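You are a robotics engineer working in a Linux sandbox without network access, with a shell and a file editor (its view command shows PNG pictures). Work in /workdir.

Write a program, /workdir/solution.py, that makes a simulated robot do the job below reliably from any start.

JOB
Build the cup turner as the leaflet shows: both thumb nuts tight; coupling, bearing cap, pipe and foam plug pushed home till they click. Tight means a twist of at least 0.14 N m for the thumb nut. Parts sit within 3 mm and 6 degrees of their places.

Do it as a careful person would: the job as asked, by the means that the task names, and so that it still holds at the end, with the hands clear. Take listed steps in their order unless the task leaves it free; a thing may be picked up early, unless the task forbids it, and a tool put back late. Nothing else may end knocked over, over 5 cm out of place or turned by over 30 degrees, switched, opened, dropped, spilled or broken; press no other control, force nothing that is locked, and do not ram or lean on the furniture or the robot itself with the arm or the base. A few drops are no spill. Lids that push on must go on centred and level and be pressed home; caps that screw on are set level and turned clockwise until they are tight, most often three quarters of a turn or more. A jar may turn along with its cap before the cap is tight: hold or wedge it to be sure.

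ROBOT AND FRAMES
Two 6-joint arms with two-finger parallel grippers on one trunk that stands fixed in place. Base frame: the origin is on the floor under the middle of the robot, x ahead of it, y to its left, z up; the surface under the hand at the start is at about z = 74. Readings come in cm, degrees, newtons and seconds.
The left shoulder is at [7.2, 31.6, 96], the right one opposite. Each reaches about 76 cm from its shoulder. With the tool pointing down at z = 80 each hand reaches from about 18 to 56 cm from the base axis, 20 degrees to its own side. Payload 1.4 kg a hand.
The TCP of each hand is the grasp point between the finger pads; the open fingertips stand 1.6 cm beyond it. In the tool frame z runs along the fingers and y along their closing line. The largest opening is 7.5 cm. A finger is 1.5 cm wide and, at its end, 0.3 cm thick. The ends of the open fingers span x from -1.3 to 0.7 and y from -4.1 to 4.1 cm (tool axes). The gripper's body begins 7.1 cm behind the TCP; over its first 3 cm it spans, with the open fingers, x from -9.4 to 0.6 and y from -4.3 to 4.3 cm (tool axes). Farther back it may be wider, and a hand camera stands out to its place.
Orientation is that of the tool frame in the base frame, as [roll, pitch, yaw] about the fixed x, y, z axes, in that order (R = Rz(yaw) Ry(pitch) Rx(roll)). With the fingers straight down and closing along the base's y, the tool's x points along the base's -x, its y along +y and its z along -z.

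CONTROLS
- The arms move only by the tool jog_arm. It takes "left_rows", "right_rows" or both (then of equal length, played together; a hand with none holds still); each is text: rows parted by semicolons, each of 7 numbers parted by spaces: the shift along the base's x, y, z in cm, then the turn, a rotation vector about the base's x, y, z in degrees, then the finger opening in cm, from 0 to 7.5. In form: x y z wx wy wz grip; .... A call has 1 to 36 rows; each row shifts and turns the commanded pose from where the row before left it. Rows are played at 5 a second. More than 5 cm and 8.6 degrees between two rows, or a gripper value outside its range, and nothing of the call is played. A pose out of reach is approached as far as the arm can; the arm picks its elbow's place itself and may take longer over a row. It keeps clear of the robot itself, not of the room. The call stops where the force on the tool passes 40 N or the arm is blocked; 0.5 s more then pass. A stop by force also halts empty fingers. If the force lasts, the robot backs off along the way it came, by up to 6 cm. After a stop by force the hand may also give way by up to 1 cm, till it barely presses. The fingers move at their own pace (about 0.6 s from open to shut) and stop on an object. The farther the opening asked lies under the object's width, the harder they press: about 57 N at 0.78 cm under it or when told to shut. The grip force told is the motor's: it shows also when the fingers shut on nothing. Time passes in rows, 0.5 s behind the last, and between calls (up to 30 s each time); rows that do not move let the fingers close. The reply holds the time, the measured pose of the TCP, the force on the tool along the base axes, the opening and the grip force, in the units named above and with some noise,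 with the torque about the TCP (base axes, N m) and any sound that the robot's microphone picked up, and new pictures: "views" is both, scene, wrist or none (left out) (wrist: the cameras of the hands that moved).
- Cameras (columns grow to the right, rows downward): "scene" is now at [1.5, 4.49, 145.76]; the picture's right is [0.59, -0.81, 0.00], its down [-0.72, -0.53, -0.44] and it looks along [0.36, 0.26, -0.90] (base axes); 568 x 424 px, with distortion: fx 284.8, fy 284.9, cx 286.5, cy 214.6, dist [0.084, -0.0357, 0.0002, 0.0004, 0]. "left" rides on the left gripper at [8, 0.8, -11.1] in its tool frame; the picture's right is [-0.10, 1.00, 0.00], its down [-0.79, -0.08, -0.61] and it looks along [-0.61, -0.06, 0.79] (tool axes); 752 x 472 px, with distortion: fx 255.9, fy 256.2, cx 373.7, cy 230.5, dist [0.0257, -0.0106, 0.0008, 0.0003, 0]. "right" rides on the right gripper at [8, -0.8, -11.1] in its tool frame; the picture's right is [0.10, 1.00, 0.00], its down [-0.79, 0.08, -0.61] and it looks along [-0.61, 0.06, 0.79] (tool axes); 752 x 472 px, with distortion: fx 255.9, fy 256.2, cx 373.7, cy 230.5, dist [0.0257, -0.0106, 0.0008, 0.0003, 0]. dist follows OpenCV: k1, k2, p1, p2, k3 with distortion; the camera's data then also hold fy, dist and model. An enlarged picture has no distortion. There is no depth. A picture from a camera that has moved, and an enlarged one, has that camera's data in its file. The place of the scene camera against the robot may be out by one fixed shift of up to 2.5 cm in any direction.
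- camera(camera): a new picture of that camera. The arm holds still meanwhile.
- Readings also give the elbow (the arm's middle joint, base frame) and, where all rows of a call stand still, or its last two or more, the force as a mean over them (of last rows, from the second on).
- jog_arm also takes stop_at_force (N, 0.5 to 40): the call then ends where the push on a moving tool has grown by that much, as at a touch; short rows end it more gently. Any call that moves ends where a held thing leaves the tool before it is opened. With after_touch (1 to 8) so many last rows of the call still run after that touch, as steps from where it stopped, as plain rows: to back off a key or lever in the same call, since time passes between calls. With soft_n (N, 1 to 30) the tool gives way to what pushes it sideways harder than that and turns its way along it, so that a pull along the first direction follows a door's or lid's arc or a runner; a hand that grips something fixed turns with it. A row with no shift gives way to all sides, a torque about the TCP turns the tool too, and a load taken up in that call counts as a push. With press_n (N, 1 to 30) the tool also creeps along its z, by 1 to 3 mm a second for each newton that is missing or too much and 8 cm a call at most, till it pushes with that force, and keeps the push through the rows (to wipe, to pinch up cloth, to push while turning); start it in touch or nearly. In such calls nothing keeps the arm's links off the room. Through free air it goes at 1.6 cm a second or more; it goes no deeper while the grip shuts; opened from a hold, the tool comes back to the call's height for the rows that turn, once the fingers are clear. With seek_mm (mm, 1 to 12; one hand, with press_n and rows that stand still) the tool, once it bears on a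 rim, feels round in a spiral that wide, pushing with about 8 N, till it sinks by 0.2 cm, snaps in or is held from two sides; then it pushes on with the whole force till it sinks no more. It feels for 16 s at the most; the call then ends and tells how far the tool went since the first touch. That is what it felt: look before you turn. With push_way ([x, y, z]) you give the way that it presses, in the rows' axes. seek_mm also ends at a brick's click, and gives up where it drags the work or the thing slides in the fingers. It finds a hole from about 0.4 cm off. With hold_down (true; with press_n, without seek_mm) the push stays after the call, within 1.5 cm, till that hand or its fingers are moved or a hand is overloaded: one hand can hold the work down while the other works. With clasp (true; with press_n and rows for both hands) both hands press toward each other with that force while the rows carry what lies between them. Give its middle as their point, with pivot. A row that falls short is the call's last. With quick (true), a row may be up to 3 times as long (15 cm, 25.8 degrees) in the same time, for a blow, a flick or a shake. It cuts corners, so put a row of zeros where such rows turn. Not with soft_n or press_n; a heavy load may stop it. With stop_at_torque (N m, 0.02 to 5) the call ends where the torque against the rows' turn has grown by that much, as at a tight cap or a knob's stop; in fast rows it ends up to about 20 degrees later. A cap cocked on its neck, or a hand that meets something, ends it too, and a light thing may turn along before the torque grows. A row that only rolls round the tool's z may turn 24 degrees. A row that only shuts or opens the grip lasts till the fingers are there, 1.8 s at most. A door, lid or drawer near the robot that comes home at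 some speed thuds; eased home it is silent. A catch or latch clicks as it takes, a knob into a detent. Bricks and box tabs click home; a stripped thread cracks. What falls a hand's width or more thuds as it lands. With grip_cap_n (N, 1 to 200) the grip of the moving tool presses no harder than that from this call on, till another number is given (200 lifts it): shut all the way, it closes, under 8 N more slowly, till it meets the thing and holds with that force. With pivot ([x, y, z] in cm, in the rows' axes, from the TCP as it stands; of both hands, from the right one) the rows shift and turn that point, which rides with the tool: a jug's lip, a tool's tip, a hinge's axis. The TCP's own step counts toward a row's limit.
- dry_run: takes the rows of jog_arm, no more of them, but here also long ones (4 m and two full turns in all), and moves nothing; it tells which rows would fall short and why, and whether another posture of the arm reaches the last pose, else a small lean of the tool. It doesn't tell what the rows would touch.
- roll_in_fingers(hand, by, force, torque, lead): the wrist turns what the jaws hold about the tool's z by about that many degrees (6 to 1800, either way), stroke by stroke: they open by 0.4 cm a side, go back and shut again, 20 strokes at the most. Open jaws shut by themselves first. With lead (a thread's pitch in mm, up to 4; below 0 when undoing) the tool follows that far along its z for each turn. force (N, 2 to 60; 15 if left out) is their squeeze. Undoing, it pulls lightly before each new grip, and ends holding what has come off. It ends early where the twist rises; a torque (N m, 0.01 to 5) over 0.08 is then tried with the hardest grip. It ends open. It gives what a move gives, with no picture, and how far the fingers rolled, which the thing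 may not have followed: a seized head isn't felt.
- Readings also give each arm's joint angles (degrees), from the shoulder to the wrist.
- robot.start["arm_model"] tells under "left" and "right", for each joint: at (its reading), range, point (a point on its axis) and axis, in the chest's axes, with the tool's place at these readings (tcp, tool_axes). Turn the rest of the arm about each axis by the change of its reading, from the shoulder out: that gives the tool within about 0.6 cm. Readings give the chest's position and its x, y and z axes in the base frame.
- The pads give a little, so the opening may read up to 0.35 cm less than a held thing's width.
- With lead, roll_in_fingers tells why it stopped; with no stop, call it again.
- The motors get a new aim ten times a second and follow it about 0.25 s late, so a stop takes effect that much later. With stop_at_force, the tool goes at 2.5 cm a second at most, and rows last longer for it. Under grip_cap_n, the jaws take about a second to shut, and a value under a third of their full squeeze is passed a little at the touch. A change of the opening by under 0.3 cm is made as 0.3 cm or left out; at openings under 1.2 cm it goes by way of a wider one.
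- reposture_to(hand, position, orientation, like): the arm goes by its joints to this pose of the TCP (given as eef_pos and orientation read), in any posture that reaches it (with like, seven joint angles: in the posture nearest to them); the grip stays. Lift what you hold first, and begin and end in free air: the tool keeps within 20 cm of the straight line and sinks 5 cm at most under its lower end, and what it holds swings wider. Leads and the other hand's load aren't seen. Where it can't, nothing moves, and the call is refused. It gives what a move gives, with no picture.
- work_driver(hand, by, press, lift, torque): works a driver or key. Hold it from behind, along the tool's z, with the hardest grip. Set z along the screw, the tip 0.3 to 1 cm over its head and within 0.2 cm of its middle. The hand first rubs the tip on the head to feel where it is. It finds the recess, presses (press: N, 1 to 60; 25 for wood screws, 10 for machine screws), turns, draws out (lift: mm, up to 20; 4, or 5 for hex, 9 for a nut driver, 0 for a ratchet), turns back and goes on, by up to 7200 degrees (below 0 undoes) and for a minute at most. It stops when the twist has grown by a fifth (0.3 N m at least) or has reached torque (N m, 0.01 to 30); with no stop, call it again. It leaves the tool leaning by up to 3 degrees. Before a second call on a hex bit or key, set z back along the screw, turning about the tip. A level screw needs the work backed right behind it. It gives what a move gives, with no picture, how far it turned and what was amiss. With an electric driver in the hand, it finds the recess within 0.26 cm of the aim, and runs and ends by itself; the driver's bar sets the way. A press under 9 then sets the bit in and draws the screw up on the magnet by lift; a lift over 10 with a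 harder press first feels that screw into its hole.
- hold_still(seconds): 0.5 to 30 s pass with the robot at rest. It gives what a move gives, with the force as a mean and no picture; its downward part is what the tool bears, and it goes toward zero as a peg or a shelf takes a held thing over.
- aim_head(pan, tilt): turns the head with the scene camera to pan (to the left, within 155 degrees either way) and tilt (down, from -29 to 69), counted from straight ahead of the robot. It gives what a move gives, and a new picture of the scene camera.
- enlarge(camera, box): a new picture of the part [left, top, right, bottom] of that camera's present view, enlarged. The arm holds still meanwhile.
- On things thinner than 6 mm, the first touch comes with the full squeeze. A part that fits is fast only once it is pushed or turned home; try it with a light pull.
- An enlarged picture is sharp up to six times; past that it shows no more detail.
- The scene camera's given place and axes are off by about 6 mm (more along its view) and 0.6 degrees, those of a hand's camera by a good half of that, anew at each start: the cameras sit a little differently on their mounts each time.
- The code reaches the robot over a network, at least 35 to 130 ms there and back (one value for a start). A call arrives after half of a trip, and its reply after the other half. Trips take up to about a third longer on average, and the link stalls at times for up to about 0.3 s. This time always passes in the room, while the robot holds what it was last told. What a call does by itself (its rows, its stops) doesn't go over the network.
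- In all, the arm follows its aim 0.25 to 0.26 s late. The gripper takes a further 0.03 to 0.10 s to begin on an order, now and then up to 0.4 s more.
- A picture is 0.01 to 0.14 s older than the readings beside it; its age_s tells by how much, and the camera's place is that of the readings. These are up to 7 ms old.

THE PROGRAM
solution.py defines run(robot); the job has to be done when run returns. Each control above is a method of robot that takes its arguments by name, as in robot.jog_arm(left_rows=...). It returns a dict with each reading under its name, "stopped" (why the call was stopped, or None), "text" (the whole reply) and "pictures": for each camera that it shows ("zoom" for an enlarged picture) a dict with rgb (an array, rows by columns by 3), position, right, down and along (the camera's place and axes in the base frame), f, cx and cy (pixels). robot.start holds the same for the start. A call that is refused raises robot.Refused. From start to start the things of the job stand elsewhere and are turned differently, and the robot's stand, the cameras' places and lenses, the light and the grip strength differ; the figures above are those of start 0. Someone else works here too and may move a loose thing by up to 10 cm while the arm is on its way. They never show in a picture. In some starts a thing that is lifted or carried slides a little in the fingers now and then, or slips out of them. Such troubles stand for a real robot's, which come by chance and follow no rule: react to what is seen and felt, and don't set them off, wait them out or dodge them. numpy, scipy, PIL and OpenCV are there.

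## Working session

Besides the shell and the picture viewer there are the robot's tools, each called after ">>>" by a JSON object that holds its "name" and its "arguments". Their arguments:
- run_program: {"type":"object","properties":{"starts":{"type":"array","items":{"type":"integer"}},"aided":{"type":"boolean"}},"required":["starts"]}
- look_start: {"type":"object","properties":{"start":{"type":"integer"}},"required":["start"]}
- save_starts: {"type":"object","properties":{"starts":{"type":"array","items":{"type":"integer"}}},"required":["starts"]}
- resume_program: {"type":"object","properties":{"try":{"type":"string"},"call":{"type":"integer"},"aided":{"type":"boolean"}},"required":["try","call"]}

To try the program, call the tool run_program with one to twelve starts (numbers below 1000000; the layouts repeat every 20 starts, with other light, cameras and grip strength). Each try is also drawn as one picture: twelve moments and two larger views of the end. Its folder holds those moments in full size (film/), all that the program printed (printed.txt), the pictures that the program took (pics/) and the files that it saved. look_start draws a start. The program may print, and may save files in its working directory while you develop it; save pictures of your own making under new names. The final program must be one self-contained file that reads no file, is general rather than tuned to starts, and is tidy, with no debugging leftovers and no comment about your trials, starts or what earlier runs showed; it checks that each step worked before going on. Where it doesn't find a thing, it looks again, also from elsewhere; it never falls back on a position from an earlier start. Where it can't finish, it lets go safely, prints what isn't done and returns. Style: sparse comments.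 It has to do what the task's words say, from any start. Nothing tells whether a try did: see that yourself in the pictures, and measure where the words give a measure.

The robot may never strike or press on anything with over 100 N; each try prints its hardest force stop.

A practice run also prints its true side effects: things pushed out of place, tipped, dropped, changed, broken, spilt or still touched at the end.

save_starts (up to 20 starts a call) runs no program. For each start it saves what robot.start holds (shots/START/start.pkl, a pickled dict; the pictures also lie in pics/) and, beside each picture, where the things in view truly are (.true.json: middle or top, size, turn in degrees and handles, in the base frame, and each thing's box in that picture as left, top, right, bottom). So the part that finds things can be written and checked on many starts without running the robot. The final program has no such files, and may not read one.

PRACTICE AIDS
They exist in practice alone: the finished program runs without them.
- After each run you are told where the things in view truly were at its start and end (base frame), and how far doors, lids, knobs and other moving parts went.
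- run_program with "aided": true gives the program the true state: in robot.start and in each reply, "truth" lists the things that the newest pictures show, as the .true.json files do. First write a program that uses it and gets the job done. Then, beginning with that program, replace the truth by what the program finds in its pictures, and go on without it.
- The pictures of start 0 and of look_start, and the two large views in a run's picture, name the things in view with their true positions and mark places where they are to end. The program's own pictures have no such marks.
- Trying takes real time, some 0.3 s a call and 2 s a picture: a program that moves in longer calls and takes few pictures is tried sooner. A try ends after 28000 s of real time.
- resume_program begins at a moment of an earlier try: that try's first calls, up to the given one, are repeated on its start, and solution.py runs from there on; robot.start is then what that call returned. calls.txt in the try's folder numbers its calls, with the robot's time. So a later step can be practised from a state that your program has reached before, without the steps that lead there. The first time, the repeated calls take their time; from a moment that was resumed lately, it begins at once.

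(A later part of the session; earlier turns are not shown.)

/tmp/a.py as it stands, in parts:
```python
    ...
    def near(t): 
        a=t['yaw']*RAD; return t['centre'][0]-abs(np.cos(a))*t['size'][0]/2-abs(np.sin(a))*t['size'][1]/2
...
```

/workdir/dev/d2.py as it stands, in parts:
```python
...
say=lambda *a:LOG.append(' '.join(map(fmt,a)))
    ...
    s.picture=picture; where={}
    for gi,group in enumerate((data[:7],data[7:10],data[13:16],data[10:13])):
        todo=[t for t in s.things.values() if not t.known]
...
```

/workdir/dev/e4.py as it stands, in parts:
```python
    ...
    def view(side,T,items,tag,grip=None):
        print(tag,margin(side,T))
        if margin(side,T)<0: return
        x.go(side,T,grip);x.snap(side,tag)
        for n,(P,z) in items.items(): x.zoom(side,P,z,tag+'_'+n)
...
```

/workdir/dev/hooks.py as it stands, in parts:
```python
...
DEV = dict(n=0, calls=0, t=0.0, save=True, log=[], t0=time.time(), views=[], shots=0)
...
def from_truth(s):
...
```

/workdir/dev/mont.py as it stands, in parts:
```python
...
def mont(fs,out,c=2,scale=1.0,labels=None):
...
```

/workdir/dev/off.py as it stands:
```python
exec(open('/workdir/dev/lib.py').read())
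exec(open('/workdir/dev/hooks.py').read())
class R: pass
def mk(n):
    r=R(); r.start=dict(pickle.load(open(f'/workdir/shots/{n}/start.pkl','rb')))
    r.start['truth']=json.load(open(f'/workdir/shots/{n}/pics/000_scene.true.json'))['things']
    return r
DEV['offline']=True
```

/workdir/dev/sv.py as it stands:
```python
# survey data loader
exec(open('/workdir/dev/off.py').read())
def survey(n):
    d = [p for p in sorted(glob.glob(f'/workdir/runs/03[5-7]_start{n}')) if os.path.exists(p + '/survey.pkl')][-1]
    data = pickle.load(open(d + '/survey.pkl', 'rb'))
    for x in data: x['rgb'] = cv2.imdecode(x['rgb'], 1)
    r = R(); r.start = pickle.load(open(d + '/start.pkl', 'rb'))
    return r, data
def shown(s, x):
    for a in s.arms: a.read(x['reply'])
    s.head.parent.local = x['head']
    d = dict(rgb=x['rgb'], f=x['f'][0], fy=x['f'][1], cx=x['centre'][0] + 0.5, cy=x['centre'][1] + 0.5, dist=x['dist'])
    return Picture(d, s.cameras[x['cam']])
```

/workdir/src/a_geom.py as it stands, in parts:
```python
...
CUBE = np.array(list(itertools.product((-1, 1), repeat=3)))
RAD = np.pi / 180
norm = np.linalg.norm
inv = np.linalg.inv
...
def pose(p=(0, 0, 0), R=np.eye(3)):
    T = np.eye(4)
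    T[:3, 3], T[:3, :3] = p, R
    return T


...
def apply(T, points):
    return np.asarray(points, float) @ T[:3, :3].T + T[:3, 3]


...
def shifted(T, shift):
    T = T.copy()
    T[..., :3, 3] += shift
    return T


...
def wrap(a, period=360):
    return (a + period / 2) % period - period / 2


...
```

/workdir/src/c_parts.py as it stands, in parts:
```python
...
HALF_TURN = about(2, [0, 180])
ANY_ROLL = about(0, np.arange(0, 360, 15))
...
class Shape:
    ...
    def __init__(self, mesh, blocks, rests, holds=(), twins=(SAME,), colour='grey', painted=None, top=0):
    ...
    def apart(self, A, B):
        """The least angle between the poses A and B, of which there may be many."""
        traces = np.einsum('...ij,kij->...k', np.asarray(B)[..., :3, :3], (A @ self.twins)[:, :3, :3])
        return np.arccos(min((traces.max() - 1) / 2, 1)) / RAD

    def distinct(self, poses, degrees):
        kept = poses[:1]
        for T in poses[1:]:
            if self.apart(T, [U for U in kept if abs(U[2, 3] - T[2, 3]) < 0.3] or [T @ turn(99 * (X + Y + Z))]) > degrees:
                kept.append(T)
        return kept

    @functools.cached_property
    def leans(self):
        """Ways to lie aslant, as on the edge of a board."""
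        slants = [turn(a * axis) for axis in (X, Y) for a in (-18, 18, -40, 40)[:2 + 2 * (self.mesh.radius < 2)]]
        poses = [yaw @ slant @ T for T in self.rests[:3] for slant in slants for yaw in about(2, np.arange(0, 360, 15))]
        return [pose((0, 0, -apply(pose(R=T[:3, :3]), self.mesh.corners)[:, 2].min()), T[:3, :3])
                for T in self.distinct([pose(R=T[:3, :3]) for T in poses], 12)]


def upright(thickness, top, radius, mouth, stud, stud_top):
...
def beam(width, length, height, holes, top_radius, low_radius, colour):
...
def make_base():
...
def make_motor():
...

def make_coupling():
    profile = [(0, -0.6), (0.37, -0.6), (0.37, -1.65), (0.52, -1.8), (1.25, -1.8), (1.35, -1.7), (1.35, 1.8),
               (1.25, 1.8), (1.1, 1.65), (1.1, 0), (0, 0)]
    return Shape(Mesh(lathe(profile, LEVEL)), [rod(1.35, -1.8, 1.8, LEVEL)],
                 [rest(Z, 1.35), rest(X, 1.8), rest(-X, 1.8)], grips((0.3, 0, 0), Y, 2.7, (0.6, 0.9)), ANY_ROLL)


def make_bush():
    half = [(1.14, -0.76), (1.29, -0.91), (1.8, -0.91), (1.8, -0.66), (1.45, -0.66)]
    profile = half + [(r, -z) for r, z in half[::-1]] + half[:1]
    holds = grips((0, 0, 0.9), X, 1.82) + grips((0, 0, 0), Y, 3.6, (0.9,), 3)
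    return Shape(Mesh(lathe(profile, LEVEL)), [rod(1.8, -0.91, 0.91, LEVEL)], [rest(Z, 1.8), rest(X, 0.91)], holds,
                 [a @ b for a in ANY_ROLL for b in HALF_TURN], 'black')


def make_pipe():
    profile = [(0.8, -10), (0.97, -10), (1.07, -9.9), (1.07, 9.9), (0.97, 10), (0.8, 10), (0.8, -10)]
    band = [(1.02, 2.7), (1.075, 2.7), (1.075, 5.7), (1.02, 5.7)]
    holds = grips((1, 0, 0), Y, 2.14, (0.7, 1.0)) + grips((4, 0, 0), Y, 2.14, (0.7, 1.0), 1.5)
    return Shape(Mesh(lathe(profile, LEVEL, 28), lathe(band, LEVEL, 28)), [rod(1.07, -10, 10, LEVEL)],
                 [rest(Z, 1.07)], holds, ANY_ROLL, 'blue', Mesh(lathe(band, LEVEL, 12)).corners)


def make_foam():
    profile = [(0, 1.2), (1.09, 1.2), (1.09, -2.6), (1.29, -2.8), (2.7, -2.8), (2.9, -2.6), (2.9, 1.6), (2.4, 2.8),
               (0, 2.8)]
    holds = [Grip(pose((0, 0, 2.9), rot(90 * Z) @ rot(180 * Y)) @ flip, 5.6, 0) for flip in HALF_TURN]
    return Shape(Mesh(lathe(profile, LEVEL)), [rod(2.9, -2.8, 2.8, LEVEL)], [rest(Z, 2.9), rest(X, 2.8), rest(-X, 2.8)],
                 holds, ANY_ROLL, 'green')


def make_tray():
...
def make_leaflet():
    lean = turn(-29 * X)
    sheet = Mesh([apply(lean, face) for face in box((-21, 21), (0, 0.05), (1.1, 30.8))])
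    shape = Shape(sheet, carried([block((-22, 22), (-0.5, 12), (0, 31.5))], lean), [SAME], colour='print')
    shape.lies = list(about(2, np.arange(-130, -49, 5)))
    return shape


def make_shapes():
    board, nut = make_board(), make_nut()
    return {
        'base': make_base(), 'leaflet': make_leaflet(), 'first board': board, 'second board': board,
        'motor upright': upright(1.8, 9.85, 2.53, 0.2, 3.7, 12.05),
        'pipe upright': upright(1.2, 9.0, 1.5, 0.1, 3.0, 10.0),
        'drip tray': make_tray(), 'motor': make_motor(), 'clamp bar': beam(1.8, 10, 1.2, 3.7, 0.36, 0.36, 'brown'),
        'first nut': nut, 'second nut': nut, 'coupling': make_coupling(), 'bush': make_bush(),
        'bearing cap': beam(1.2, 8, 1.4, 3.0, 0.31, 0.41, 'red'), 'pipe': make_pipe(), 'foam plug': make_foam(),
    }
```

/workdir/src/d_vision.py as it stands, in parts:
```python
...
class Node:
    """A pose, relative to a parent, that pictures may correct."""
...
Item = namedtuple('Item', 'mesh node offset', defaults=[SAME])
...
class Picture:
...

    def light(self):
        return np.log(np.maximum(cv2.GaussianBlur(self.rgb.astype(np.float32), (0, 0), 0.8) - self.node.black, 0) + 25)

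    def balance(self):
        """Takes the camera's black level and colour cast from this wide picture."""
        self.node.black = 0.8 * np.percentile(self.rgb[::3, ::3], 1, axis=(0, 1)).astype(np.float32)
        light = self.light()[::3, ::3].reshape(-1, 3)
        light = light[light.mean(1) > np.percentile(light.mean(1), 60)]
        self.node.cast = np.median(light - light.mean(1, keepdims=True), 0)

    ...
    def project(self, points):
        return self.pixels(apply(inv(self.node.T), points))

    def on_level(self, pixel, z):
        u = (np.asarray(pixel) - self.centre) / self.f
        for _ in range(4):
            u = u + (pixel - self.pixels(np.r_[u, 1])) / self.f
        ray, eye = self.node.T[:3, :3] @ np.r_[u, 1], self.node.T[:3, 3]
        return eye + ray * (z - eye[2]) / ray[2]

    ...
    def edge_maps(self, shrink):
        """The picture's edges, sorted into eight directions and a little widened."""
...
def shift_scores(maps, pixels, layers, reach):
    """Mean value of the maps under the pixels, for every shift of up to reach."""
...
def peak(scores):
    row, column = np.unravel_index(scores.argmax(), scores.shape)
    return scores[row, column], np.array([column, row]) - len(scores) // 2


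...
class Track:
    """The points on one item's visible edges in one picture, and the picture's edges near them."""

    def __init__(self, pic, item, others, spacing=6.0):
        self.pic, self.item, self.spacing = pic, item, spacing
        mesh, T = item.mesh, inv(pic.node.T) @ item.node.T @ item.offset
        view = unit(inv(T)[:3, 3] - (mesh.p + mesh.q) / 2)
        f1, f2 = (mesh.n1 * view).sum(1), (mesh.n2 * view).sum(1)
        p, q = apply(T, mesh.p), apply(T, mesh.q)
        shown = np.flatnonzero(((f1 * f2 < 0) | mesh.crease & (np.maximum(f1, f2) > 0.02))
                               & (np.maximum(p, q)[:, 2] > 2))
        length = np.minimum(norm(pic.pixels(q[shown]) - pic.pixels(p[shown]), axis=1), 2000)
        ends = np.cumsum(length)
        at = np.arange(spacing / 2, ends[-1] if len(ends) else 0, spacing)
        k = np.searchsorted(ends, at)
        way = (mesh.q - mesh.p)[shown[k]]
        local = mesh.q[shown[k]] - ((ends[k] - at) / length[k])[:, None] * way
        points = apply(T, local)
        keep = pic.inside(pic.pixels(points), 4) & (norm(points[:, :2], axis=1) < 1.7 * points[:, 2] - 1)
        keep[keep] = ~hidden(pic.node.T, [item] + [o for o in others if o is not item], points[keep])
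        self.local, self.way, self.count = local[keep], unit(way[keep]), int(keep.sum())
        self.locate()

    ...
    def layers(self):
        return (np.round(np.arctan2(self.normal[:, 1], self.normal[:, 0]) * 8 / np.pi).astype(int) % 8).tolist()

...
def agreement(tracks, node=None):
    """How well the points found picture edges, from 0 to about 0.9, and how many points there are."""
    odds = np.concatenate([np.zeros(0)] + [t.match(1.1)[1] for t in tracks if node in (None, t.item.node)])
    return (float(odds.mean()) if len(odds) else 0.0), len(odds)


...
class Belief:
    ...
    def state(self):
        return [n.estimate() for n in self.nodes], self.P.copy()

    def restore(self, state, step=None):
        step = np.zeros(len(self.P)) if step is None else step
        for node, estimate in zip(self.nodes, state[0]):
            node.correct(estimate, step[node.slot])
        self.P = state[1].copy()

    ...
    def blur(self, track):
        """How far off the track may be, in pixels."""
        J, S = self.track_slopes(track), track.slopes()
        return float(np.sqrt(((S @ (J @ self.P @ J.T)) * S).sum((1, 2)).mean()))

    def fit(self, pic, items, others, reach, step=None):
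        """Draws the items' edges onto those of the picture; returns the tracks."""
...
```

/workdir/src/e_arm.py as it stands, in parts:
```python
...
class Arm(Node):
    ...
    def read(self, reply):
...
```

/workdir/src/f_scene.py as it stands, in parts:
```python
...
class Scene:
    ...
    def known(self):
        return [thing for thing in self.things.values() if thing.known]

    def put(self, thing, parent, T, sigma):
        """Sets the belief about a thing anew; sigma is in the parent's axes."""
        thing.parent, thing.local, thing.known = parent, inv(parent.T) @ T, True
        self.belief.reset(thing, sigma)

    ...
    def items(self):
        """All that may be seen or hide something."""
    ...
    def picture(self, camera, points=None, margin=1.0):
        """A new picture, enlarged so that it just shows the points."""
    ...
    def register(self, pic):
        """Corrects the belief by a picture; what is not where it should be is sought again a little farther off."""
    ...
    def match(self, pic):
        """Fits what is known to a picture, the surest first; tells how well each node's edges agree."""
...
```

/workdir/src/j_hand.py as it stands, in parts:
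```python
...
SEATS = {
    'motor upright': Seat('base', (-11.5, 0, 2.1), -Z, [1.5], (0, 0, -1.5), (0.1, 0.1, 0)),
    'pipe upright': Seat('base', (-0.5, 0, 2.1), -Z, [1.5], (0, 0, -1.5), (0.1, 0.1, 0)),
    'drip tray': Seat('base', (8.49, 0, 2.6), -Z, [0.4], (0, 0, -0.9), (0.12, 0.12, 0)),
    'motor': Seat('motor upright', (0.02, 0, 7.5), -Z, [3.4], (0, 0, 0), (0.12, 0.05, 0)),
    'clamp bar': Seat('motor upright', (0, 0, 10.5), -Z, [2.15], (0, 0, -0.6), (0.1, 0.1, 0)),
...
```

```bash
cd /workdir; cat > src/hh_find.py <<'EOF'


# ---------------------------------------------------------------- finding things

# Range of hue, and the saturation from which it counts
HUES = {'wood': (28, 90, 0.22), 'brown': (26, 64, 0.3), 'gold': (46, 100, 0.48), 'red': (-12, 29, 0.45),
        'pink': (-58, -14, 0.14), 'green': (115, 165, 0.35), 'blue': (-178, -120, 0.4)}
# Where the holders of the parts boards keep a part
HOLDERS = {'pipe upright': (-1, 6, 1.8), 'motor upright': (-8, 6, 1.8), 'motor': (6.33, 6, 5), 'pipe': (0, 9.5, 2.87),
           'foam plug': (-6.7, 1.5, 4.7), 'coupling': (1.5, 1.5, 3.15), 'bush': (8.5, 1.5, 3.6)}
PLAN = np.stack(np.meshgrid(np.arange(8, 80, 0.25), np.arange(-56, 96, 0.25), indexing='ij'), -1)
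Find = namedtuple('Find', 'merit agreement contrast support T state')


def paint(pic, colour):
    """How much each pixel looks like that colour; what is grey can only be told by its sharp edges."""
    light = pic.light - pic.node.cast
    a, b, value = light[..., 0] - light[..., 1], light[..., 1] - light[..., 2], light.mean(2)
    saturation = np.hypot(a, b)
    if colour in HUES:
        low, high, least = HUES[colour]
        off = np.abs(wrap(np.arctan2(b, a) / RAD - (low + high) / 2)) - (high - low) / 2
        return np.clip(0.5 - off / 10, 0, 1) * np.clip(2 * saturation / least - 1.3, 0, 1)
    if colour == 'print':
        bright = cv2.dilate(value, np.ones((9, 9), np.uint8))
        ink = np.minimum((bright - value) / 0.25, 1) * (bright > np.percentile(value, 65))
        return np.minimum(2 * cv2.blur(ink, (9, 9)), 1)
    if colour == 'dark':
        return np.clip(np.percentile(value, 75) - value, 0, 0.9) / 0.7
    plain = cv2.erode(np.clip(2.5 - saturation / 0.14, 0, 1), np.ones((3, 3), np.uint8))
    return np.clip(np.abs(value - cv2.GaussianBlur(value, (0, 0), 1.5)) / 0.04 - 0.3, 0, 1) * plain


def outline(pic, item):
    corners = apply(inv(pic.node.T) @ item.node.T @ item.offset, item.mesh.corners)
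    corners = corners[corners[:, 2] > 0.5]
    return cv2.convexHull(np.clip(pic.pixels(corners), -9999, 9999).round().astype(np.int32)) if len(corners) else None


def contrast_scores(colour, free, pixels, reach):
    """Mean of the colour map within an outline, less that just around it, for every shift of up to reach."""
    pixels = np.clip(pixels, -200, 950)
    rim = int(np.ptp(pixels, axis=0).max() / 14) + 2
    low = np.floor(pixels.min(0)).astype(int) - rim - 1
    size = np.ceil(pixels.max(0)).astype(int) + rim + 2 - low
    inner = np.zeros(size[::-1], np.float32)
    cv2.fillConvexPoly(inner, cv2.convexHull(np.round(pixels - low).astype(np.int32)), 1)
    outer = cv2.dilate(inner, np.ones((2 * rim + 1,) * 2, np.uint8)) - inner
    colour, free = (cv2.warpAffine(m, np.c_[np.eye(2), reach - low], tuple((size + 2 * reach).tolist()))
                    for m in (colour, free))
    inside, around = (cv2.matchTemplate(colour * free, m, cv2.TM_CCORR)
                      / np.maximum(cv2.matchTemplate(free, m, cv2.TM_CCORR), 0.4 * m.sum()) for m in (inner, outer))
    return inside - around


class Finder(Mover):
    def under(self, thing, point, margin):
        """What a thing at that point may lie on."""
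        depths = {s: (s.shape.mesh.corners.max(0) - np.abs(apply(inv(s.T), point)))[:2].min()
                  for s in self.supports() if thing.name in SEATS}
        found = [support for support, depth in depths.items() if depth > -margin]
        return found + ([self.table] if max(depths.values(), default=-9) < margin else [])

    def free_pixels(self, thing, pic):
        """The pixels that nothing else accounts for."""
        free = np.ones(pic.rgb.shape[:2], np.float32)
        for item in self.items():
            hull = outline(pic, item)
            if item.node is not thing and hull is not None:
                if thing.name not in SEATS or item.node not in self.supports():
                    cv2.fillConvexPoly(free, hull, 0)
                    cv2.polylines(free, [hull], True, 0, 3)
                elif thing.shape.colour == 'grey':
                    for x, y in Track(pic, item, [], 2).pixels.round().astype(int).tolist():
                        cv2.circle(free, (x, y), 4, 0, -1)
        return free

    def anchors(self, thing, pic, near=None):
        """Points where the thing may be, the likeliest first."""
        size, level = thing.shape.blob, self.table.T[2, 3] + thing.shape.level
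        step = max(1, int(size / 2))
        plan = PLAN[::step, ::step]
        local = apply(inv(pic.node.T), np.dstack([plan, np.full(plan.shape[:2], level)]))
        pixels = pic.pixels(local).astype(np.float32)
        pixels[norm(local[..., :2], axis=2) > 1.8 * local[..., 2]] = -9
        free, colour, base = self.free_pixels(thing, pic), paint(pic, thing.shape.colour), self.things['base']
        if base.known and thing is not base and thing.shape.colour in ('wood', 'brown', 'gold'):
            colour *= cv2.fillConvexPoly(np.ones_like(colour), outline(pic, base.item), 0.3)
        free, colour = (cv2.remap(m, pixels, None, cv2.INTER_LINEAR) for m in (free, colour * free))
        sigma = 4 * size / step
        narrow, wide = (cv2.GaussianBlur(colour, (0, 0), s) / np.maximum(cv2.GaussianBlur(free, (0, 0), s), 0.6)
                        for s in (0.5 * sigma, 1.5 * sigma))
        blob = (narrow - wide) * (3 if thing.shape.colour == 'grey' else 1)
        tops = (blob >= cv2.dilate(blob, np.ones((2 * int(sigma) + 1,) * 2, np.uint8))) & (blob > 0.08)
        tops &= self.in_bounds(thing, plan)
        if near is not None:
            blob *= 0.3 + 0.7 * np.exp(-(norm(plan - near[:2], axis=2) / 16) ** 2)
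        return [np.r_[plan[tops][k], level] for k in np.argsort(-blob[tops])[:4] if blob[tops][k] > 0.3 * blob[tops].max()]

    def in_bounds(self, thing, points):
        low, high = self.span() if thing.name in SEATS else (-50, 85)
        return (points[..., 1] > low) & (points[..., 1] < high) & (points[..., 0] > 12) & (points[..., 0] < 78)

    def guesses(self, thing, pic, point, lies):
        """Poses near a point at which the thing's edges and colour show, the best few."""
        shape = thing.shape
        scale = pic.f[0] / apply(inv(pic.node.T), point)[2]
        shrink = max(1.0, shape.mesh.radius * scale / 26)
        maps, reach = pic.edge_maps(shrink), int((0.7 * shape.blob + 0.5) * scale / shrink) + 2
        colour, free = (cv2.resize(m, maps[0].shape[::-1], interpolation=cv2.INTER_AREA)
                        for m in (paint(pic, shape.colour), self.free_pixels(thing, pic)))
        maps, floors = [m * (0.3 + 0.7 * free) for m in maps], [s.item for s in self.supports() if shape.sunk]
        pixel, found, kept = pic.project(point), [], []
        for support in self.under(thing, pic.on_level(pixel, self.table.T[2, 3] + 2.5), 2.5):
            top = support.T[2, 3] + (0 if support is self.table else support.shape.top)
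            for lie in lies:
                mark = apply(lie, shape.painted.mean(0))
                T = shifted(lie, pic.on_level(pixel, top + mark[2]) - mark)
                track = Track(pic, Item(shape.mesh, Node(local=T)), floors, 4 * shrink)
                if track.count < 8:
                    continue
                scores = shift_scores(maps, (track.pixels + 0.5) / shrink - 0.5, track.layers(), reach)
                if shape.colour != 'grey':
                    corners = (pic.project(apply(T, shape.painted)) + 0.5) / shrink - 0.5
                    scores += 0.3 * contrast_scores(colour, free, corners, reach)
                score, shift = peak(scores)
                T = shifted(lie, pic.on_level(pixel + shift * shrink, top + mark[2]) - mark)
                if support in self.under(thing, T[:3, 3], 0.8):
                    found.append((score, support, T))
        found.sort(key=lambda f: -f[0])
        for score, support, T in found:
            if len(kept) < 7 and score > 0.6 * found[0][0] and not any(
                    s is support and norm((U - T)[:3, 3]) < 0.4 * shape.blob and shape.apart(T, U) < 25 for s, U in kept):
                kept.append((support, T))
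        return kept

    def trials(self, thing, pic, guesses, sigma):
        """Fits the thing to the picture from each guess, and lists the outcomes by merit; the belief stays as it is."""
        shape, belief = thing.shape, self.belief
        colour, free = paint(pic, shape.colour), self.free_pixels(thing, pic)
        before, was, finds = belief.state(), (thing.parent, thing.known), []
        for support, T in guesses:
            self.put(thing, support, T, sigma)
            reach = np.clip(0.12 * shape.mesh.radius * pic.f[0] / norm((T - pic.node.T)[:3, 3]), 5, 14)
            odds, count = agreement(belief.fit(pic, [thing.item], self.items(), reach))
            whole = Track(pic, thing.item, [s.item for s in self.supports() if shape.sunk], clip=False).count
            if count > max(14, 0.4 * whole):
                contrast = contrast_scores(colour, free, pic.project(apply(thing.T, shape.painted)), 0)[0, 0]
                finds.append(Find((odds - 0.3) * count, odds, contrast, support, thing.T, belief.state()))
            belief.restore(before)
        thing.parent, thing.known = was
        return sorted(finds, key=lambda f: -f.merit)

    def adopt(self, thing, find):
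        thing.parent, thing.known = find.support, True
        self.belief.restore(find.state)

    def recognise(self, thing, pic, point):
        """Takes the thing to be where the picture shows it near the point, if it does."""
        shape, loose = thing.shape, 0.3 + 0.05 * thing.shape.mesh.radius
        least = {'print': 0.15, 'grey': -1, 'dark': 0.3}.get(shape.colour, 0.5)
        finds = self.trials(thing, pic, self.guesses(thing, pic, point, shape.lies), (loose, loose, 0.08, 1, 1, 5))
        say('   ', thing.name, point[:2], [(f.merit, f.agreement, f.contrast) for f in finds[:3]])
        best = next((f for f in finds if f.contrast > least), None)
        if best and thing.name in SEATS and shape.colour != 'grey' and best.agreement < 0.6:
            finds = self.trials(thing, pic, self.guesses(thing, pic, point, shape.leans), (loose, loose, 0.5, 12, 12, 8))
            say('       aslant', [(f.merit, f.agreement, f.contrast) for f in finds[:3]])
            best = next((f for f in finds if f.contrast > least and f.agreement > max(best.agreement + 0.1, 0.58)), best)
        if best and best.agreement > 0.5 and best.merit > (20 if shape.colour in ('grey', 'dark') else 6):
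            self.adopt(thing, best)
        return thing.known

    def zoom(self, camera, thing, point):
        return self.picture(camera, point + (1.1 * thing.shape.mesh.radius + 1) * CUBE * (1, 1, 0.3))

    def find_in_holder(self, thing, camera, wide):
        boards = [s for s in self.supports() if s.shape.colour == 'dark']
        places = [(board, board.T @ flip @ pose(HOLDERS[thing.name])) for board in boards for flip in HALF_TURN]
        sigma = (0.3, 0.3, 0.05, 1, 1, 2)
        finds = [f for f in self.trials(thing, wide, places, sigma) if f.contrast > 0.2 or thing.shape.colour == 'grey']
        if finds and finds[0].agreement > 0.35:
            board, T, middle = finds[0].support, finds[0].T, thing.shape.mesh.middle
            turned = T @ pose(middle) @ HALF_TURN[1] @ pose(-middle)
            finds = self.trials(thing, self.zoom(camera, thing, T[:3, 3]), [(board, T), (board, turned)], sigma)
            say('   ', thing.name, 'holder', T[:2, 3], [(f.merit, f.agreement, f.contrast) for f in finds[:3]])
            if finds and finds[0].agreement > 0.45:
                self.adopt(thing, finds[0])

    def scan(self, camera, things, near=None, anywhere=False):
        """Seeks the things in the camera's present view."""
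        wide = self.picture(camera)
        self.register(wide)
        for thing in things:
            if thing.name in HOLDERS:
                self.find_in_holder(thing, camera, wide)
            if not thing.known and (anywhere or thing.name not in HOLDERS and (thing.name not in SEATS or len(self.supports()) > 2)):
                any(self.recognise(thing, self.zoom(camera, thing, p), p) for p in self.anchors(thing, wide, near))
EOF
python - <<'EOF'
p='/workdir/src/d_vision.py'; s=open(p).read()
s=s.replace("""    def light(self):
        return""","""    @functools.cached_property
    def light(self):
        return""").replace("self.light()[::3","self.light[::3")
s=s.replace("def __init__(self, pic, item, others, spacing=6.0):","def __init__(self, pic, item, others, spacing=6.0, clip=True):")
s=s.replace("keep = pic.inside(pic.pixels(points), 4) & (norm","keep = pic.inside(pic.pixels(points), 4 if clip else -9999) & (norm")
open(p,'w').write(s)
p='/workdir/src/f_scene.py'; s=open(p).read()
s=s.replace("""    def put(self, thing""","""    def supports(self):
        return [thing for thing in self.known() if thing.shape.top]

    def span(self):
        \"\"\"How far the place of work reaches to the right and to the left.\"\"\"
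        ys = [thing.T[1, 3] for thing in self.supports() if thing.name != 'base']
        if len(ys) < 2:
            ys = [self.robot.start[arm.side + '_eef_pos'][1] for arm in self.arms]
        return min(ys) - 24, max(ys) + 27

    def put(self, thing""")
open(p,'w').write(s)
p='/workdir/src/c_parts.py'; s=open(p).read()
s=s.replace("holds,\n                 [a @ b for a in ANY_ROLL for b in HALF_TURN], 'black')","holds,\n                 [a @ b for a in ANY_ROLL for b in HALF_TURN])")
i=s.index("    return {\n        'base'")
s=s[:i]+'''    return {
        'base': make_base(), 'leaflet': make_leaflet(), 'first board': board, 'second board': board,
        'pipe upright': upright(1.2, 9.0, 1.5, 0.1, 3.0, 10.0),
        'motor upright': upright(1.8, 9.85, 2.53, 0.2, 3.7, 12.05),
        'motor': make_motor(), 'pipe': make_pipe(), 'foam plug': make_foam(), 'coupling': make_coupling(),
        'bush': make_bush(), 'drip tray': make_tray(), 'bearing cap': beam(1.2, 8, 1.4, 3.0, 0.31, 0.41, 'red'),
        'clamp bar': beam(1.8, 10, 1.2, 3.7, 0.36, 0.36, 'brown'), 'first nut': nut, 'second nut': nut,
    }
'''
open(p,'w').write(s)
EOF
export OMP_NUM_THREADS=1 OPENBLAS_NUM_THREADS=1; python dev/d2.py -v 0
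```

```text
0 37s 37 zooms {'B2': 1, 'PU': 1, 'motor': 1, 'tray': 1, 'cap': 1, 'n1': 1} leaf[54. 28.] MU:MISSING coup:BAD d0.2 z0.2 y88  bar:MISSING n2:MISSING
view 0
    base [40. 72.] ((2.63 0.33 0.33) (1.68 0.33 0.49) (1.09 0.31 0.41))
    base [31. 37.] ((41.93 0.66 0.94) (27.36 0.54 0.95))
    leaflet [54. 24.] ((75.31 0.85 0.27))
    first board [33.5 62.5] ((12.63 0.67 0.81) (11.30 0.61 0.89))
    first board [27.5  2.5] ((28.68 0.86 0.67) (22.26 0.54 0.63))
    second board [33.5 62.5] ((12.74 0.67 0.81) (11.33 0.61 0.89))
    second board [ 35.  -33.5] ()
    pipe holder [39.98 -0.06] ((46.22 0.73 0.83) (45.48 0.73 0.00))
    foam plug holder [32.13  6.7 ] ((20.31 0.63 0.94) (9.63 0.49 0.91))
    coupling holder [31.66 -1.52] ((20.23 0.76 0.04) (15.77 0.69 0.03))
    bush holder [31.67 -8.48] ((13.48 0.50 0.31) (13.05 0.49 0.31))
view 1
    second board [32. 64.] ((68.10 0.77 0.91) (39.37 0.56 0.76))
    pipe upright holder [37.66 63.78] ((13.80 0.55 0.76) (12.93 0.55 0.79))
    motor holder [37.97 56.45] ((6.91 0.48 0.33) (2.26 0.35 0.09))
    drip tray [19.5 13. ] ((23.10 0.70 0.89) (18.79 0.82 0.88) (15.22 0.59 0.79))
    bearing cap [22.75 67.5 ] ((41.28 0.67 0.83) (39.56 0.66 0.82) (10.38 0.39 0.79))
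    clamp bar [46. 70.] ()
    clamp bar [32. 60.] ((-9.46 0.18 0.21) (-9.91 0.18 0.22) (-11.24 0.15 0.22))
    first nut [29.5  48.25] ((12.80 0.57 0.89) (6.16 0.43 0.58) (5.53 0.39 0.84))
       aslant ((15.38 0.61 0.87) (14.98 0.61 0.86) (14.71 0.60 0.87))
    second nut [31.75 60.  ] ((3.24 0.36 0.13) (-0.93 0.28 0.11) (-1.33 0.27 0.14))
    second nut [36. 43.] ((-4.99 0.18 0.28) (-6.67 0.15 0.25) (-7.06 0.13 0.25))
    second nut [35.   16.75] ((3.28 0.45 0.17) (2.77 0.43 0.20) (1.55 0.37 0.22))
    second nut [30.25 17.  ] ((0.61 0.33 0.30) (0.48 0.32 0.31) (-0.17 0.29 0.29))
view 2
    clamp bar [46.25 69.5 ] ()
    clamp bar [32.5  41.75] ((2.39 0.34 0.23) (1.50 0.33 0.23) (-0.60 0.29 0.26))
    clamp bar [35.75 17.  ] ((-2.11 0.28 0.28) (-2.55 0.28 0.28) (-3.63 0.27 0.33))
    clamp bar [32.25 31.  ] ((2.18 0.34 0.18) (1.69 0.33 0.18) (-4.78 0.21 0.19))
    second nut [27.5 44. ] ((1.50 0.35 0.37) (0.87 0.33 0.36) (0.78 0.33 0.38))
    second nut [37. 44.] ((-1.55 0.23 0.35) (-2.48 0.20 0.37) (-2.53 0.19 0.20))
    second nut [30.  16.5] ((-6.77 0.17 0.13) (-9.17 0.13 0.24) (-9.30 0.15 0.24))
    second nut [32. 44.] ((0.36 0.31 0.15) (0.18 0.31 0.07) (-0.06 0.30 0.13))
view 3
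    clamp bar [46. 70.] ()
    clamp bar [32. 60.] ((-2.22 0.23 0.25) (-2.23 0.22 0.18) (-2.77 0.20 0.26))
    second nut [31.75 59.75] ((-2.65 0.26 0.27) (-5.86 0.23 0.30) (-6.58 0.21 0.30))
    second nut [35.   16.75] ((2.14 0.40 0.15) (1.99 0.38 0.28) (0.76 0.33 0.20))
    second nut [36.   42.75] ((-9.24 0.16 0.25) (-11.36 0.13 0.18) (-11.52 0.12 0.27))
    second nut [30.25 16.75] ((1.46 0.36 0.19) (0.85 0.33 0.20) (0.77 0.33 0.22))
```

```bash
cd /workdir; export OMP_NUM_THREADS=1 OPENBLAS_NUM_THREADS=1; cat > dev/d3.py <<'EOF'
exec(open('/workdir/dev/sv.py').read())
DEV['save']=False
say=lambda *a:None
ims=[];lab=[]
for n in map(int,sys.argv[1:]):
    r,data=survey(n); s=Finder(r); from_truth(s)
    s.match(shown(s,data[0])); s.match(shown(s,data[7]))
    for t in [t for t in r.start['truth'] if t['name']=='thumb nut']:
      for x in (data[8],data[9]):
        pic=shown(s,x); c=pic.project(np.array(t['centre']))
        if pic.inside(c,30):
            l=pic.light-pic.node.cast; x0,y0=c.round().astype(int); v=l[y0-10:y0+10,x0-10:x0+10].reshape(-1,3)
            a,b=np.median(v[:,0]-v[:,1]),np.median(v[:,1]-v[:,2])
            ims.append(cv2.resize(pic.rgb[y0-30:y0+30,x0-30:x0+30],None,fx=2.5,fy=2.5,interpolation=cv2.INTER_CUBIC)); lab.append(f'{n} h{np.degrees(np.arctan2(b,a)):.0f} s{np.hypot(a,b):.2f} t{t["tilt"]}'); break
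mont(ims,'/tmp/a.jpg',10,1,lab)
EOF
python dev/d3.py $(seq 0 19)
```

```text
(no output)
```

View /tmp/a.jpg

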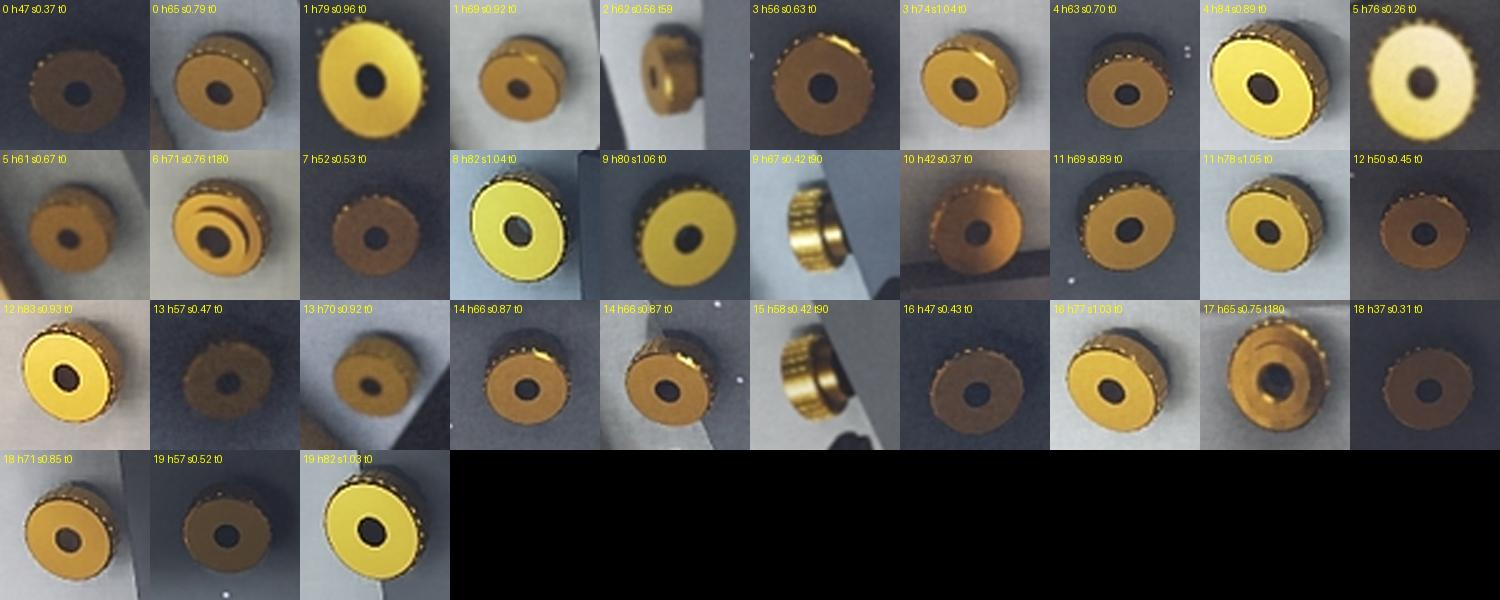

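```bash
cd /workdir; python - <<'EOF'
p='/workdir/src/hh_find.py'; s=open(p).read()
s=s.replace("'gold': (46, 100, 0.48)","'gold': (26, 100, 0.22)")
s=s.replace("""        least = {'print': 0.15, 'grey': -1, 'dark': 0.3}.get(shape.colour, 0.5)
""","""        least = {'print': 0.15, 'grey': -1, 'dark': 0.3}.get(shape.colour, 0.55)
""")
s=s.replace("""        if best and best.agreement > 0.5 and best.merit > (20 if shape.colour in ('grey', 'dark') else 6):
            self.adopt(thing, best)
""","""        if best and best.agreement > (0.75 - 0.42 * best.contrast if shape.colour in HUES else 0.56):
            self.adopt(thing, best)
""")
s=s.replace("""            finds = self.trials(thing, self.zoom(camera, thing, T[:3, 3]), [(board, T), (board, turned)], sigma)
            say('   ', thing.name, 'holder', T[:2, 3], [(f.merit, f.agreement, f.contrast) for f in finds[:3]])
            if finds and finds[0].agreement > 0.45:
                self.adopt(thing, finds[0])
""","""            finds = self.trials(thing, self.zoom(camera, thing, T[:3, 3]), [(board, T), (board, turned)], sigma)
            say('   ', thing.name, 'holder', T[:2, 3], [(f.merit, f.agreement, f.contrast) for f in finds[:3]])
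            best = max(finds, key=lambda f: f.agreement + 0.3 * f.contrast + 0.08 * f.T[:3, 0] @ T[:3, 0], default=None)
            if best and best.agreement > 0.45:
                self.adopt(thing, best)
""")
s=s.replace("""            if not thing.known and (anywhere or thing.name not in HOLDERS and (thing.name not in SEATS or len(self.supports()) > 2)):
""","""            earlier = {'clamp bar': ('pipe upright', 'motor upright'), 'first nut': ('pipe upright', 'motor upright', 'clamp bar'), 'second nut': ('first nut',)}.get(thing.name, ())
            ready = thing.name not in SEATS or thing.name not in HOLDERS and len(self.supports()) > 2
            if not thing.known and (anywhere or ready):
""")
open(p,'w').write(s)
p='/workdir/dev/d2.py'; s=open(p).read()
s=s.replace("data[13:16],data[10:13])","data[13:16],data[10:13],data[:7])")
open(p,'w').write(s)
EOF
export OMP_NUM_THREADS=1 OPENBLAS_NUM_THREADS=1; python dev/d2.py -v $(seq 0 2 19) > /tmp/d2a.txt & python dev/d2.py -v $(seq 1 2 19) > /tmp/d2b.txt; wait; grep -h zooms /tmp/d2a.txt /tmp/d2b.txt | sort -n
```

```text
0 36s 38 zooms {'cap': 1} leaf[54. 28.] bar:MISSING n2:MISSING
1 15s 20 zooms {'cap': 1, 'bar': 1} base:BAD d1.4 z0.3 y97  leaf[53.  9.] n2:BAD d17.4 z0.6 y-142 t90/0
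2 18s 15 zooms {} leaf[70. 13.] B2:BAD d13.3 z-0.1 y95  pipe:MISSING foam:MISSING coup:MISSING bush:MISSING bar:BAD d0.2 z0.2 y-171 t180/0 n1:BAD d0.4 z-0.3 y-1 t0/59
3 18s 21 zooms {'base': 1, 'MU': 1, 'cap': 1, 'bar': 1, 'n1': 1, 'n2': 1, 'coup': 2, 'tray': 2} leaf[56. 22.] tray:BAD d0.4 z0.5 y35 t166/0 n2:BAD d0.1 z0.6 y-46 t13/0
4 21s 28 zooms {'cap': 1, 'bar': 1, 'n1': 1, 'n2': 1, 'coup': 2} leaf[55. 35.] bar:BAD d0.2 z0.1 y-61 t178/0 n2:BAD d0.6 z0.4 y-24 t54/0
5 30s 38 zooms {'bar': 1, 'coup': 2} leaf[53. 28.] bar:BAD d0.3 z-0.2 y-87 t176/0 n2:MISSING
6 38s 39 zooms {'B2': 2, 'coup': 2, 'tray': 2, 'n1': 2, 'cap': 3, 'bar': 3} leaf[63. 18.] B2:BAD d2.3 z-0.4 y76  PU:MISSING MU:MISSING motor:MISSING bush:MISSING cap:BAD d0.1 z0.7 y147 t17/180 bar:BAD d0.2 z0.2 y-157 t179/0 n1:BAD d0.3 z0.5 y-101 t90/180 n2:MISSING
7 11s 20 zooms {'coup': 1, 'bar': 1} base:BAD d1.6 z0.4 y124  leaf[57. 17.]
8 16s 19 zooms {'coup': 1, 'bar': 1} leaf[59. 17.] bar:BAD d0.3 z-0.1 y-109 t179/21 n2:BAD d0.3 z-0.0 y-0 t0/180
9 20s 24 zooms {'MU': 1, 'bar': 1, 'n2': 1, 'coup': 2} base:BAD d1.3 z0.5 y-79  leaf[54. 29.] cap:BAD d1.7 z2.1 y117 t90/90 bar:BAD d0.3 z0.2 y-170 t180/0 n2:BAD d0.5 z0.6 y-0 t22/0
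10 14s 19 zooms {'coup': 1} base:BAD d1.8 z0.1 y112  leaf[65.  1.]
11 16s 19 zooms {'cap': 1, 'coup': 2} base:BAD d1.8 z-0.2 y-11  leaf[55.  7.]
12 15s 16 zooms {'cap': 1, 'coup': 2} base:BAD d1.5 z0.4 y-85  leaf[60. 23.] bar:BAD d0.5 z0.1 y178 t179/0 n2:BAD d0.4 z0.2 y-177 t12/0
13 18s 19 zooms {'coup': 2} leaf[64. 21.] tray:BAD d0.3 z0.1 y-105 t179/15
14 21s 20 zooms {'cap': 1, 'bar': 1, 'coup': 2} leaf[60. 38.]
15 17s 17 zooms {'coup': 1} base:BAD d1.3 z0.2 y14  leaf[65. 23.] bar:BAD d0.3 z0.0 y-98 t180/0
16 17s 18 zooms {'bar': 1, 'coup': 2} leaf[57. 19.] bar:BAD d0.4 z0.1 y-166 t179/0 n2:BAD d0.6 z0.4 y145 t44/0
17 31s 32 zooms {'base': 2, 'tray': 2, 'n1': 2, 'bar': 3, 'n2': 3, 'cap': 4} leaf[61. 19.] cap:BAD d2.4 z-0.5 y15 t84/90 bar:BAD d0.2 z0.1 y-81 t179/0 n1:BAD d0.2 z0.4 y45 t52/0 n2:BAD d0.2 z0.1 y-0 t0/180
18 16s 21 zooms {'cap': 1, 'bar': 1, 'coup': 2} leaf[55. 26.] bar:BAD d0.2 z0.1 y-39 t179/0
19 22s 24 zooms {'motor': 1, 'cap': 1, 'bar': 1, 'n2': 1} leaf[58. 14.] bush:MISSING bar:BAD d0.7 z0.1 y-173 t179/0
```

```bash
cd /workdir; show(){ awk -v n=$1 '/zooms/{p=($1==n)} p' /tmp/d2a.txt /tmp/d2b.txt | cut -c1-150; }; show 2 | sed -n 2,10p; echo; show 6 | grep -E "view|board|upright|base" ; echo; show 17 | grep -E "view|base|cap"; echo; show 3 | grep -E "view|base"|head -5; echo; show 5 | grep -E "view|second nut"; show 0 | grep -E "view|second nut"; show 1 | grep -E -A1 "second nut"; show 9 | grep -A1 "cap"
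```

```text
view 0
    base [57. 51.] ((11.49 0.42 0.28) (10.01 0.41 0.27) (6.77 0.38 0.30))
    base [51. 16.] ((39.21 0.71 0.81) (27.53 0.59 0.81))
    leaflet [68.  8.] ((42.45 0.85 0.19))
    first board [48.5 44.5] ((37.67 0.82 0.86) (22.78 0.61 0.66))
    second board [23. 34.] ((-1.15 0.27 0.47) (-2.43 0.24 0.46) (-2.64 0.22 0.45))
    second board [ 21.5 -18.5] ((15.27 0.57 0.32) (7.93 0.38 0.14) (-0.64 0.28 0.49))
    pipe upright holder [51.77 42.96] ((70.07 0.78 0.62) (69.70 0.77 0.62))
    motor upright holder [53.38 49.9 ] ((78.95 0.78 0.68) (78.24 0.77 0.68))

view 0
    base [54. 65.] ((1.10 0.31 0.37) (-1.01 0.29 0.47) (-3.99 0.25 0.41))
    base [37. 24.] ((27.58 0.56 0.93) (17.26 0.46 0.92))
    first board [33.5 61. ] ((9.64 0.51 0.75) (1.33 0.32 0.64))
    first board [45.5 -6.5] ((33.40 0.76 0.59) (21.80 0.59 0.53))
    second board [33.5 61. ] ((9.48 0.51 0.75) (1.54 0.33 0.67))
    second board [ 45.5 -41. ] ((-0.75 0.29 0.26) (-3.00 0.25 0.24) (-5.33 0.24 -0.08))
    second board [21.5  8.5] ((5.69 0.39 -0.36) (5.61 0.38 -0.44))
view 1
    second board [47.  62.5] ((5.38 0.35 0.69) (-16.21 0.17 0.50))
view 2
    second board [35. 61.] ((34.53 0.65 0.66) (25.20 0.56 0.58) (-6.70 0.22 0.44))
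view 3
    pipe upright holder [46.63 57.36] ((-9.59 0.23 0.48) (-12.58 0.20 0.50))
view 4

17 31s 32 zooms {'base': 2, 'tray': 2, 'n1': 2, 'bar': 3, 'n2': 3, 'cap': 4} leaf[61. 19.] cap:BAD d2.4 z-0.5 y15 t84/90 bar:BAD d0.2 z0.1 y-81 t179/0
view 0
    base [47. 71.] ((0.87 0.31 0.36) (0.32 0.30 0.29) (-2.54 0.27 0.28))
    base [29. 40.] ((16.93 0.44 0.49) (16.32 0.45 0.39))
    base [68.  8.] ((14.53 0.43 0.18) (0.96 0.31 0.12) (-0.03 0.30 0.19))
view 1
    base [15. 56.] ((-5.99 0.27 0.34) (-15.68 0.22 0.12) (-19.48 0.19 0.35))
    base [30. 16.] ((15.42 0.37 0.30) (-1.18 0.29 0.28))
    base [35. 44.] ((3.23 0.32 0.29) (-10.79 0.25 0.30) (-18.03 0.22 0.03))
view 2
    base [33. 20.] ((114.52 0.77 0.79) (47.83 0.50 0.75))
view 3
    bearing cap [36.25 65.  ] ((7.81 0.42 0.02) (7.75 0.42 0.02) (5.27 0.37 0.01))
view 4
    bearing cap [54.75 75.  ] ((3.97 0.42 0.40) (2.69 0.41 0.66))

3 18s 21 zooms {'base': 1, 'MU': 1, 'cap': 1, 'bar': 1, 'n1': 1, 'n2': 1, 'coup': 2, 'tray': 2} leaf[56. 22.] tray:BAD d0.4 z0.5 y35 t166/0 n2:BAD d0.
view 0
    base [39. 61.] ((12.61 0.44 0.34) (7.17 0.38 0.36) (5.37 0.36 0.29))
    base [28. 26.] ((184.77 0.82 0.50) (81.53 0.53 0.50))
    base [66. 11.] ((20.12 0.52 0.14) (7.67 0.39 0.15) (7.15 0.40 0.14))

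view 0
    second nut [ 31.5 -11. ] ((4.88 0.42 0.09) (3.16 0.39 -0.01) (2.16 0.37 0.11))
    second nut [38.   34.25] ((-1.60 0.25 0.33) (-2.88 0.22 0.37) (-3.94 0.20 0.40))
    second nut [27.75 34.25] ((3.13 0.39 0.35) (2.68 0.37 0.25) (-1.13 0.27 0.38))
    second nut [37.75  6.25] ((6.68 0.50 0.31) (4.62 0.42 0.11) (4.05 0.42 0.42))
view 1
    second nut [22.25 49.5 ] ((16.44 0.57 0.49) (5.27 0.36 0.46))
    second nut [37.5  5. ] ((0.63 0.33 0.28) (0.14 0.31 0.17) (0.10 0.31 0.28))
    second nut [35.75  5.  ] ((0.94 0.34 0.14) (0.66 0.32 0.20) (0.23 0.31 0.20))
    second nut [30.25  5.  ] ((0.62 0.33 0.10))
view 2
    second nut [ 38.5  -16.75] ((2.81 0.41 0.51) (2.48 0.37 0.58) (1.08 0.34 0.53))
    second nut [38.25  5.75] ((-3.37 0.22 0.37) (-3.41 0.23 0.37) (-3.80 0.22 0.38))
    second nut [38.25 34.5 ] ((-1.10 0.26 0.38) (-2.17 0.21 0.33) (-2.24 0.21 0.39))
    second nut [27.5  34.25] ((2.87 0.41 0.46) (0.97 0.33 0.39) (-0.39 0.29 0.41))
view 3
    second nut [38.75 -2.5 ] ((1.83 0.41 0.12) (1.04 0.35 0.12) (-0.19 0.29 0.11))
    second nut [20.75 49.25] ((9.06 0.71 -0.04) (6.35 0.50 -0.02) (5.39 0.64 0.27))
    second nut [29.5   5.25] ((1.80 0.37 0.07) (0.08 0.30 0.32) (-1.96 0.23 0.29))
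    second nut [33.75  5.  ] ((0.26 0.31 0.23) (-0.10 0.30 0.17) (-0.72 0.27 0.19))
view 4
    second nut [37.5 34. ] ((-1.21 0.27 0.33) (-1.62 0.25 0.35) (-2.76 0.23 0.41))
    second nut [27.25 34.25] ((4.13 0.47 0.28) (3.44 0.50 0.30) (3.39 0.40 0.32))
    second nut [37.  6.] ((5.06 0.43 0.12) (4.93 0.51 0.12) (3.44 0.41 0.44))
view 0
    second nut [31.75 60.  ] ((3.00 0.37 0.48) (1.20 0.33 0.65) (1.10 0.33 0.64))
view 1
    second nut [31.75 59.75] ((3.25 0.36 0.79) (-0.95 0.28 0.82) (-1.02 0.28 0.79))
    second nut [45.75 68.5 ] ((4.54 0.58 0.46) (2.56 0.45 0.53) (2.19 0.44 0.46))
view 2
    second nut [46.  69.5] ()
    second nut [36.75 55.5 ] ((0.17 0.31 0.06) (-0.15 0.29 0.10) (-0.88 0.26 0.07))
view 3
    second nut [31.75 59.75] ((-1.10 0.29 0.79) (-6.23 0.22 0.79) (-6.85 0.20 0.68))
    second nut [45.75 68.5 ] ((2.67 0.38 0.38) (1.94 0.37 0.40) (1.54 0.33 0.38))
view 4
    second nut [32.   60.25] ((3.93 0.40 0.55) (2.36 0.36 0.48) (1.85 0.35 0.54))
    second nut [27.25 54.5 ] ((4.88 0.57 0.81) (4.40 0.51 0.53) (2.33 0.39 0.75))
       aslant ((5.42 0.62 0.76) (4.59 0.59 0.60) (4.03 0.50 0.70))
9 20s 24 zooms {'MU': 1, 'bar': 1, 'n2': 1, 'coup': 2} base:BAD d1.3 z0.5 y-79  leaf[54. 29.] cap:BAD d1.7 z2.1 y117 t90/90 bar:BAD d0.3 z0.2 y-170 t1
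view 0
--
    bearing cap [45.5  57.75] ((23.75 0.67 0.78) (17.94 0.58 0.74) (15.82 0.67 0.75))
    clamp bar [45.75 70.75] ((10.46 0.54 0.49) (8.34 0.51 0.46) (8.14 0.53 0.52))
```

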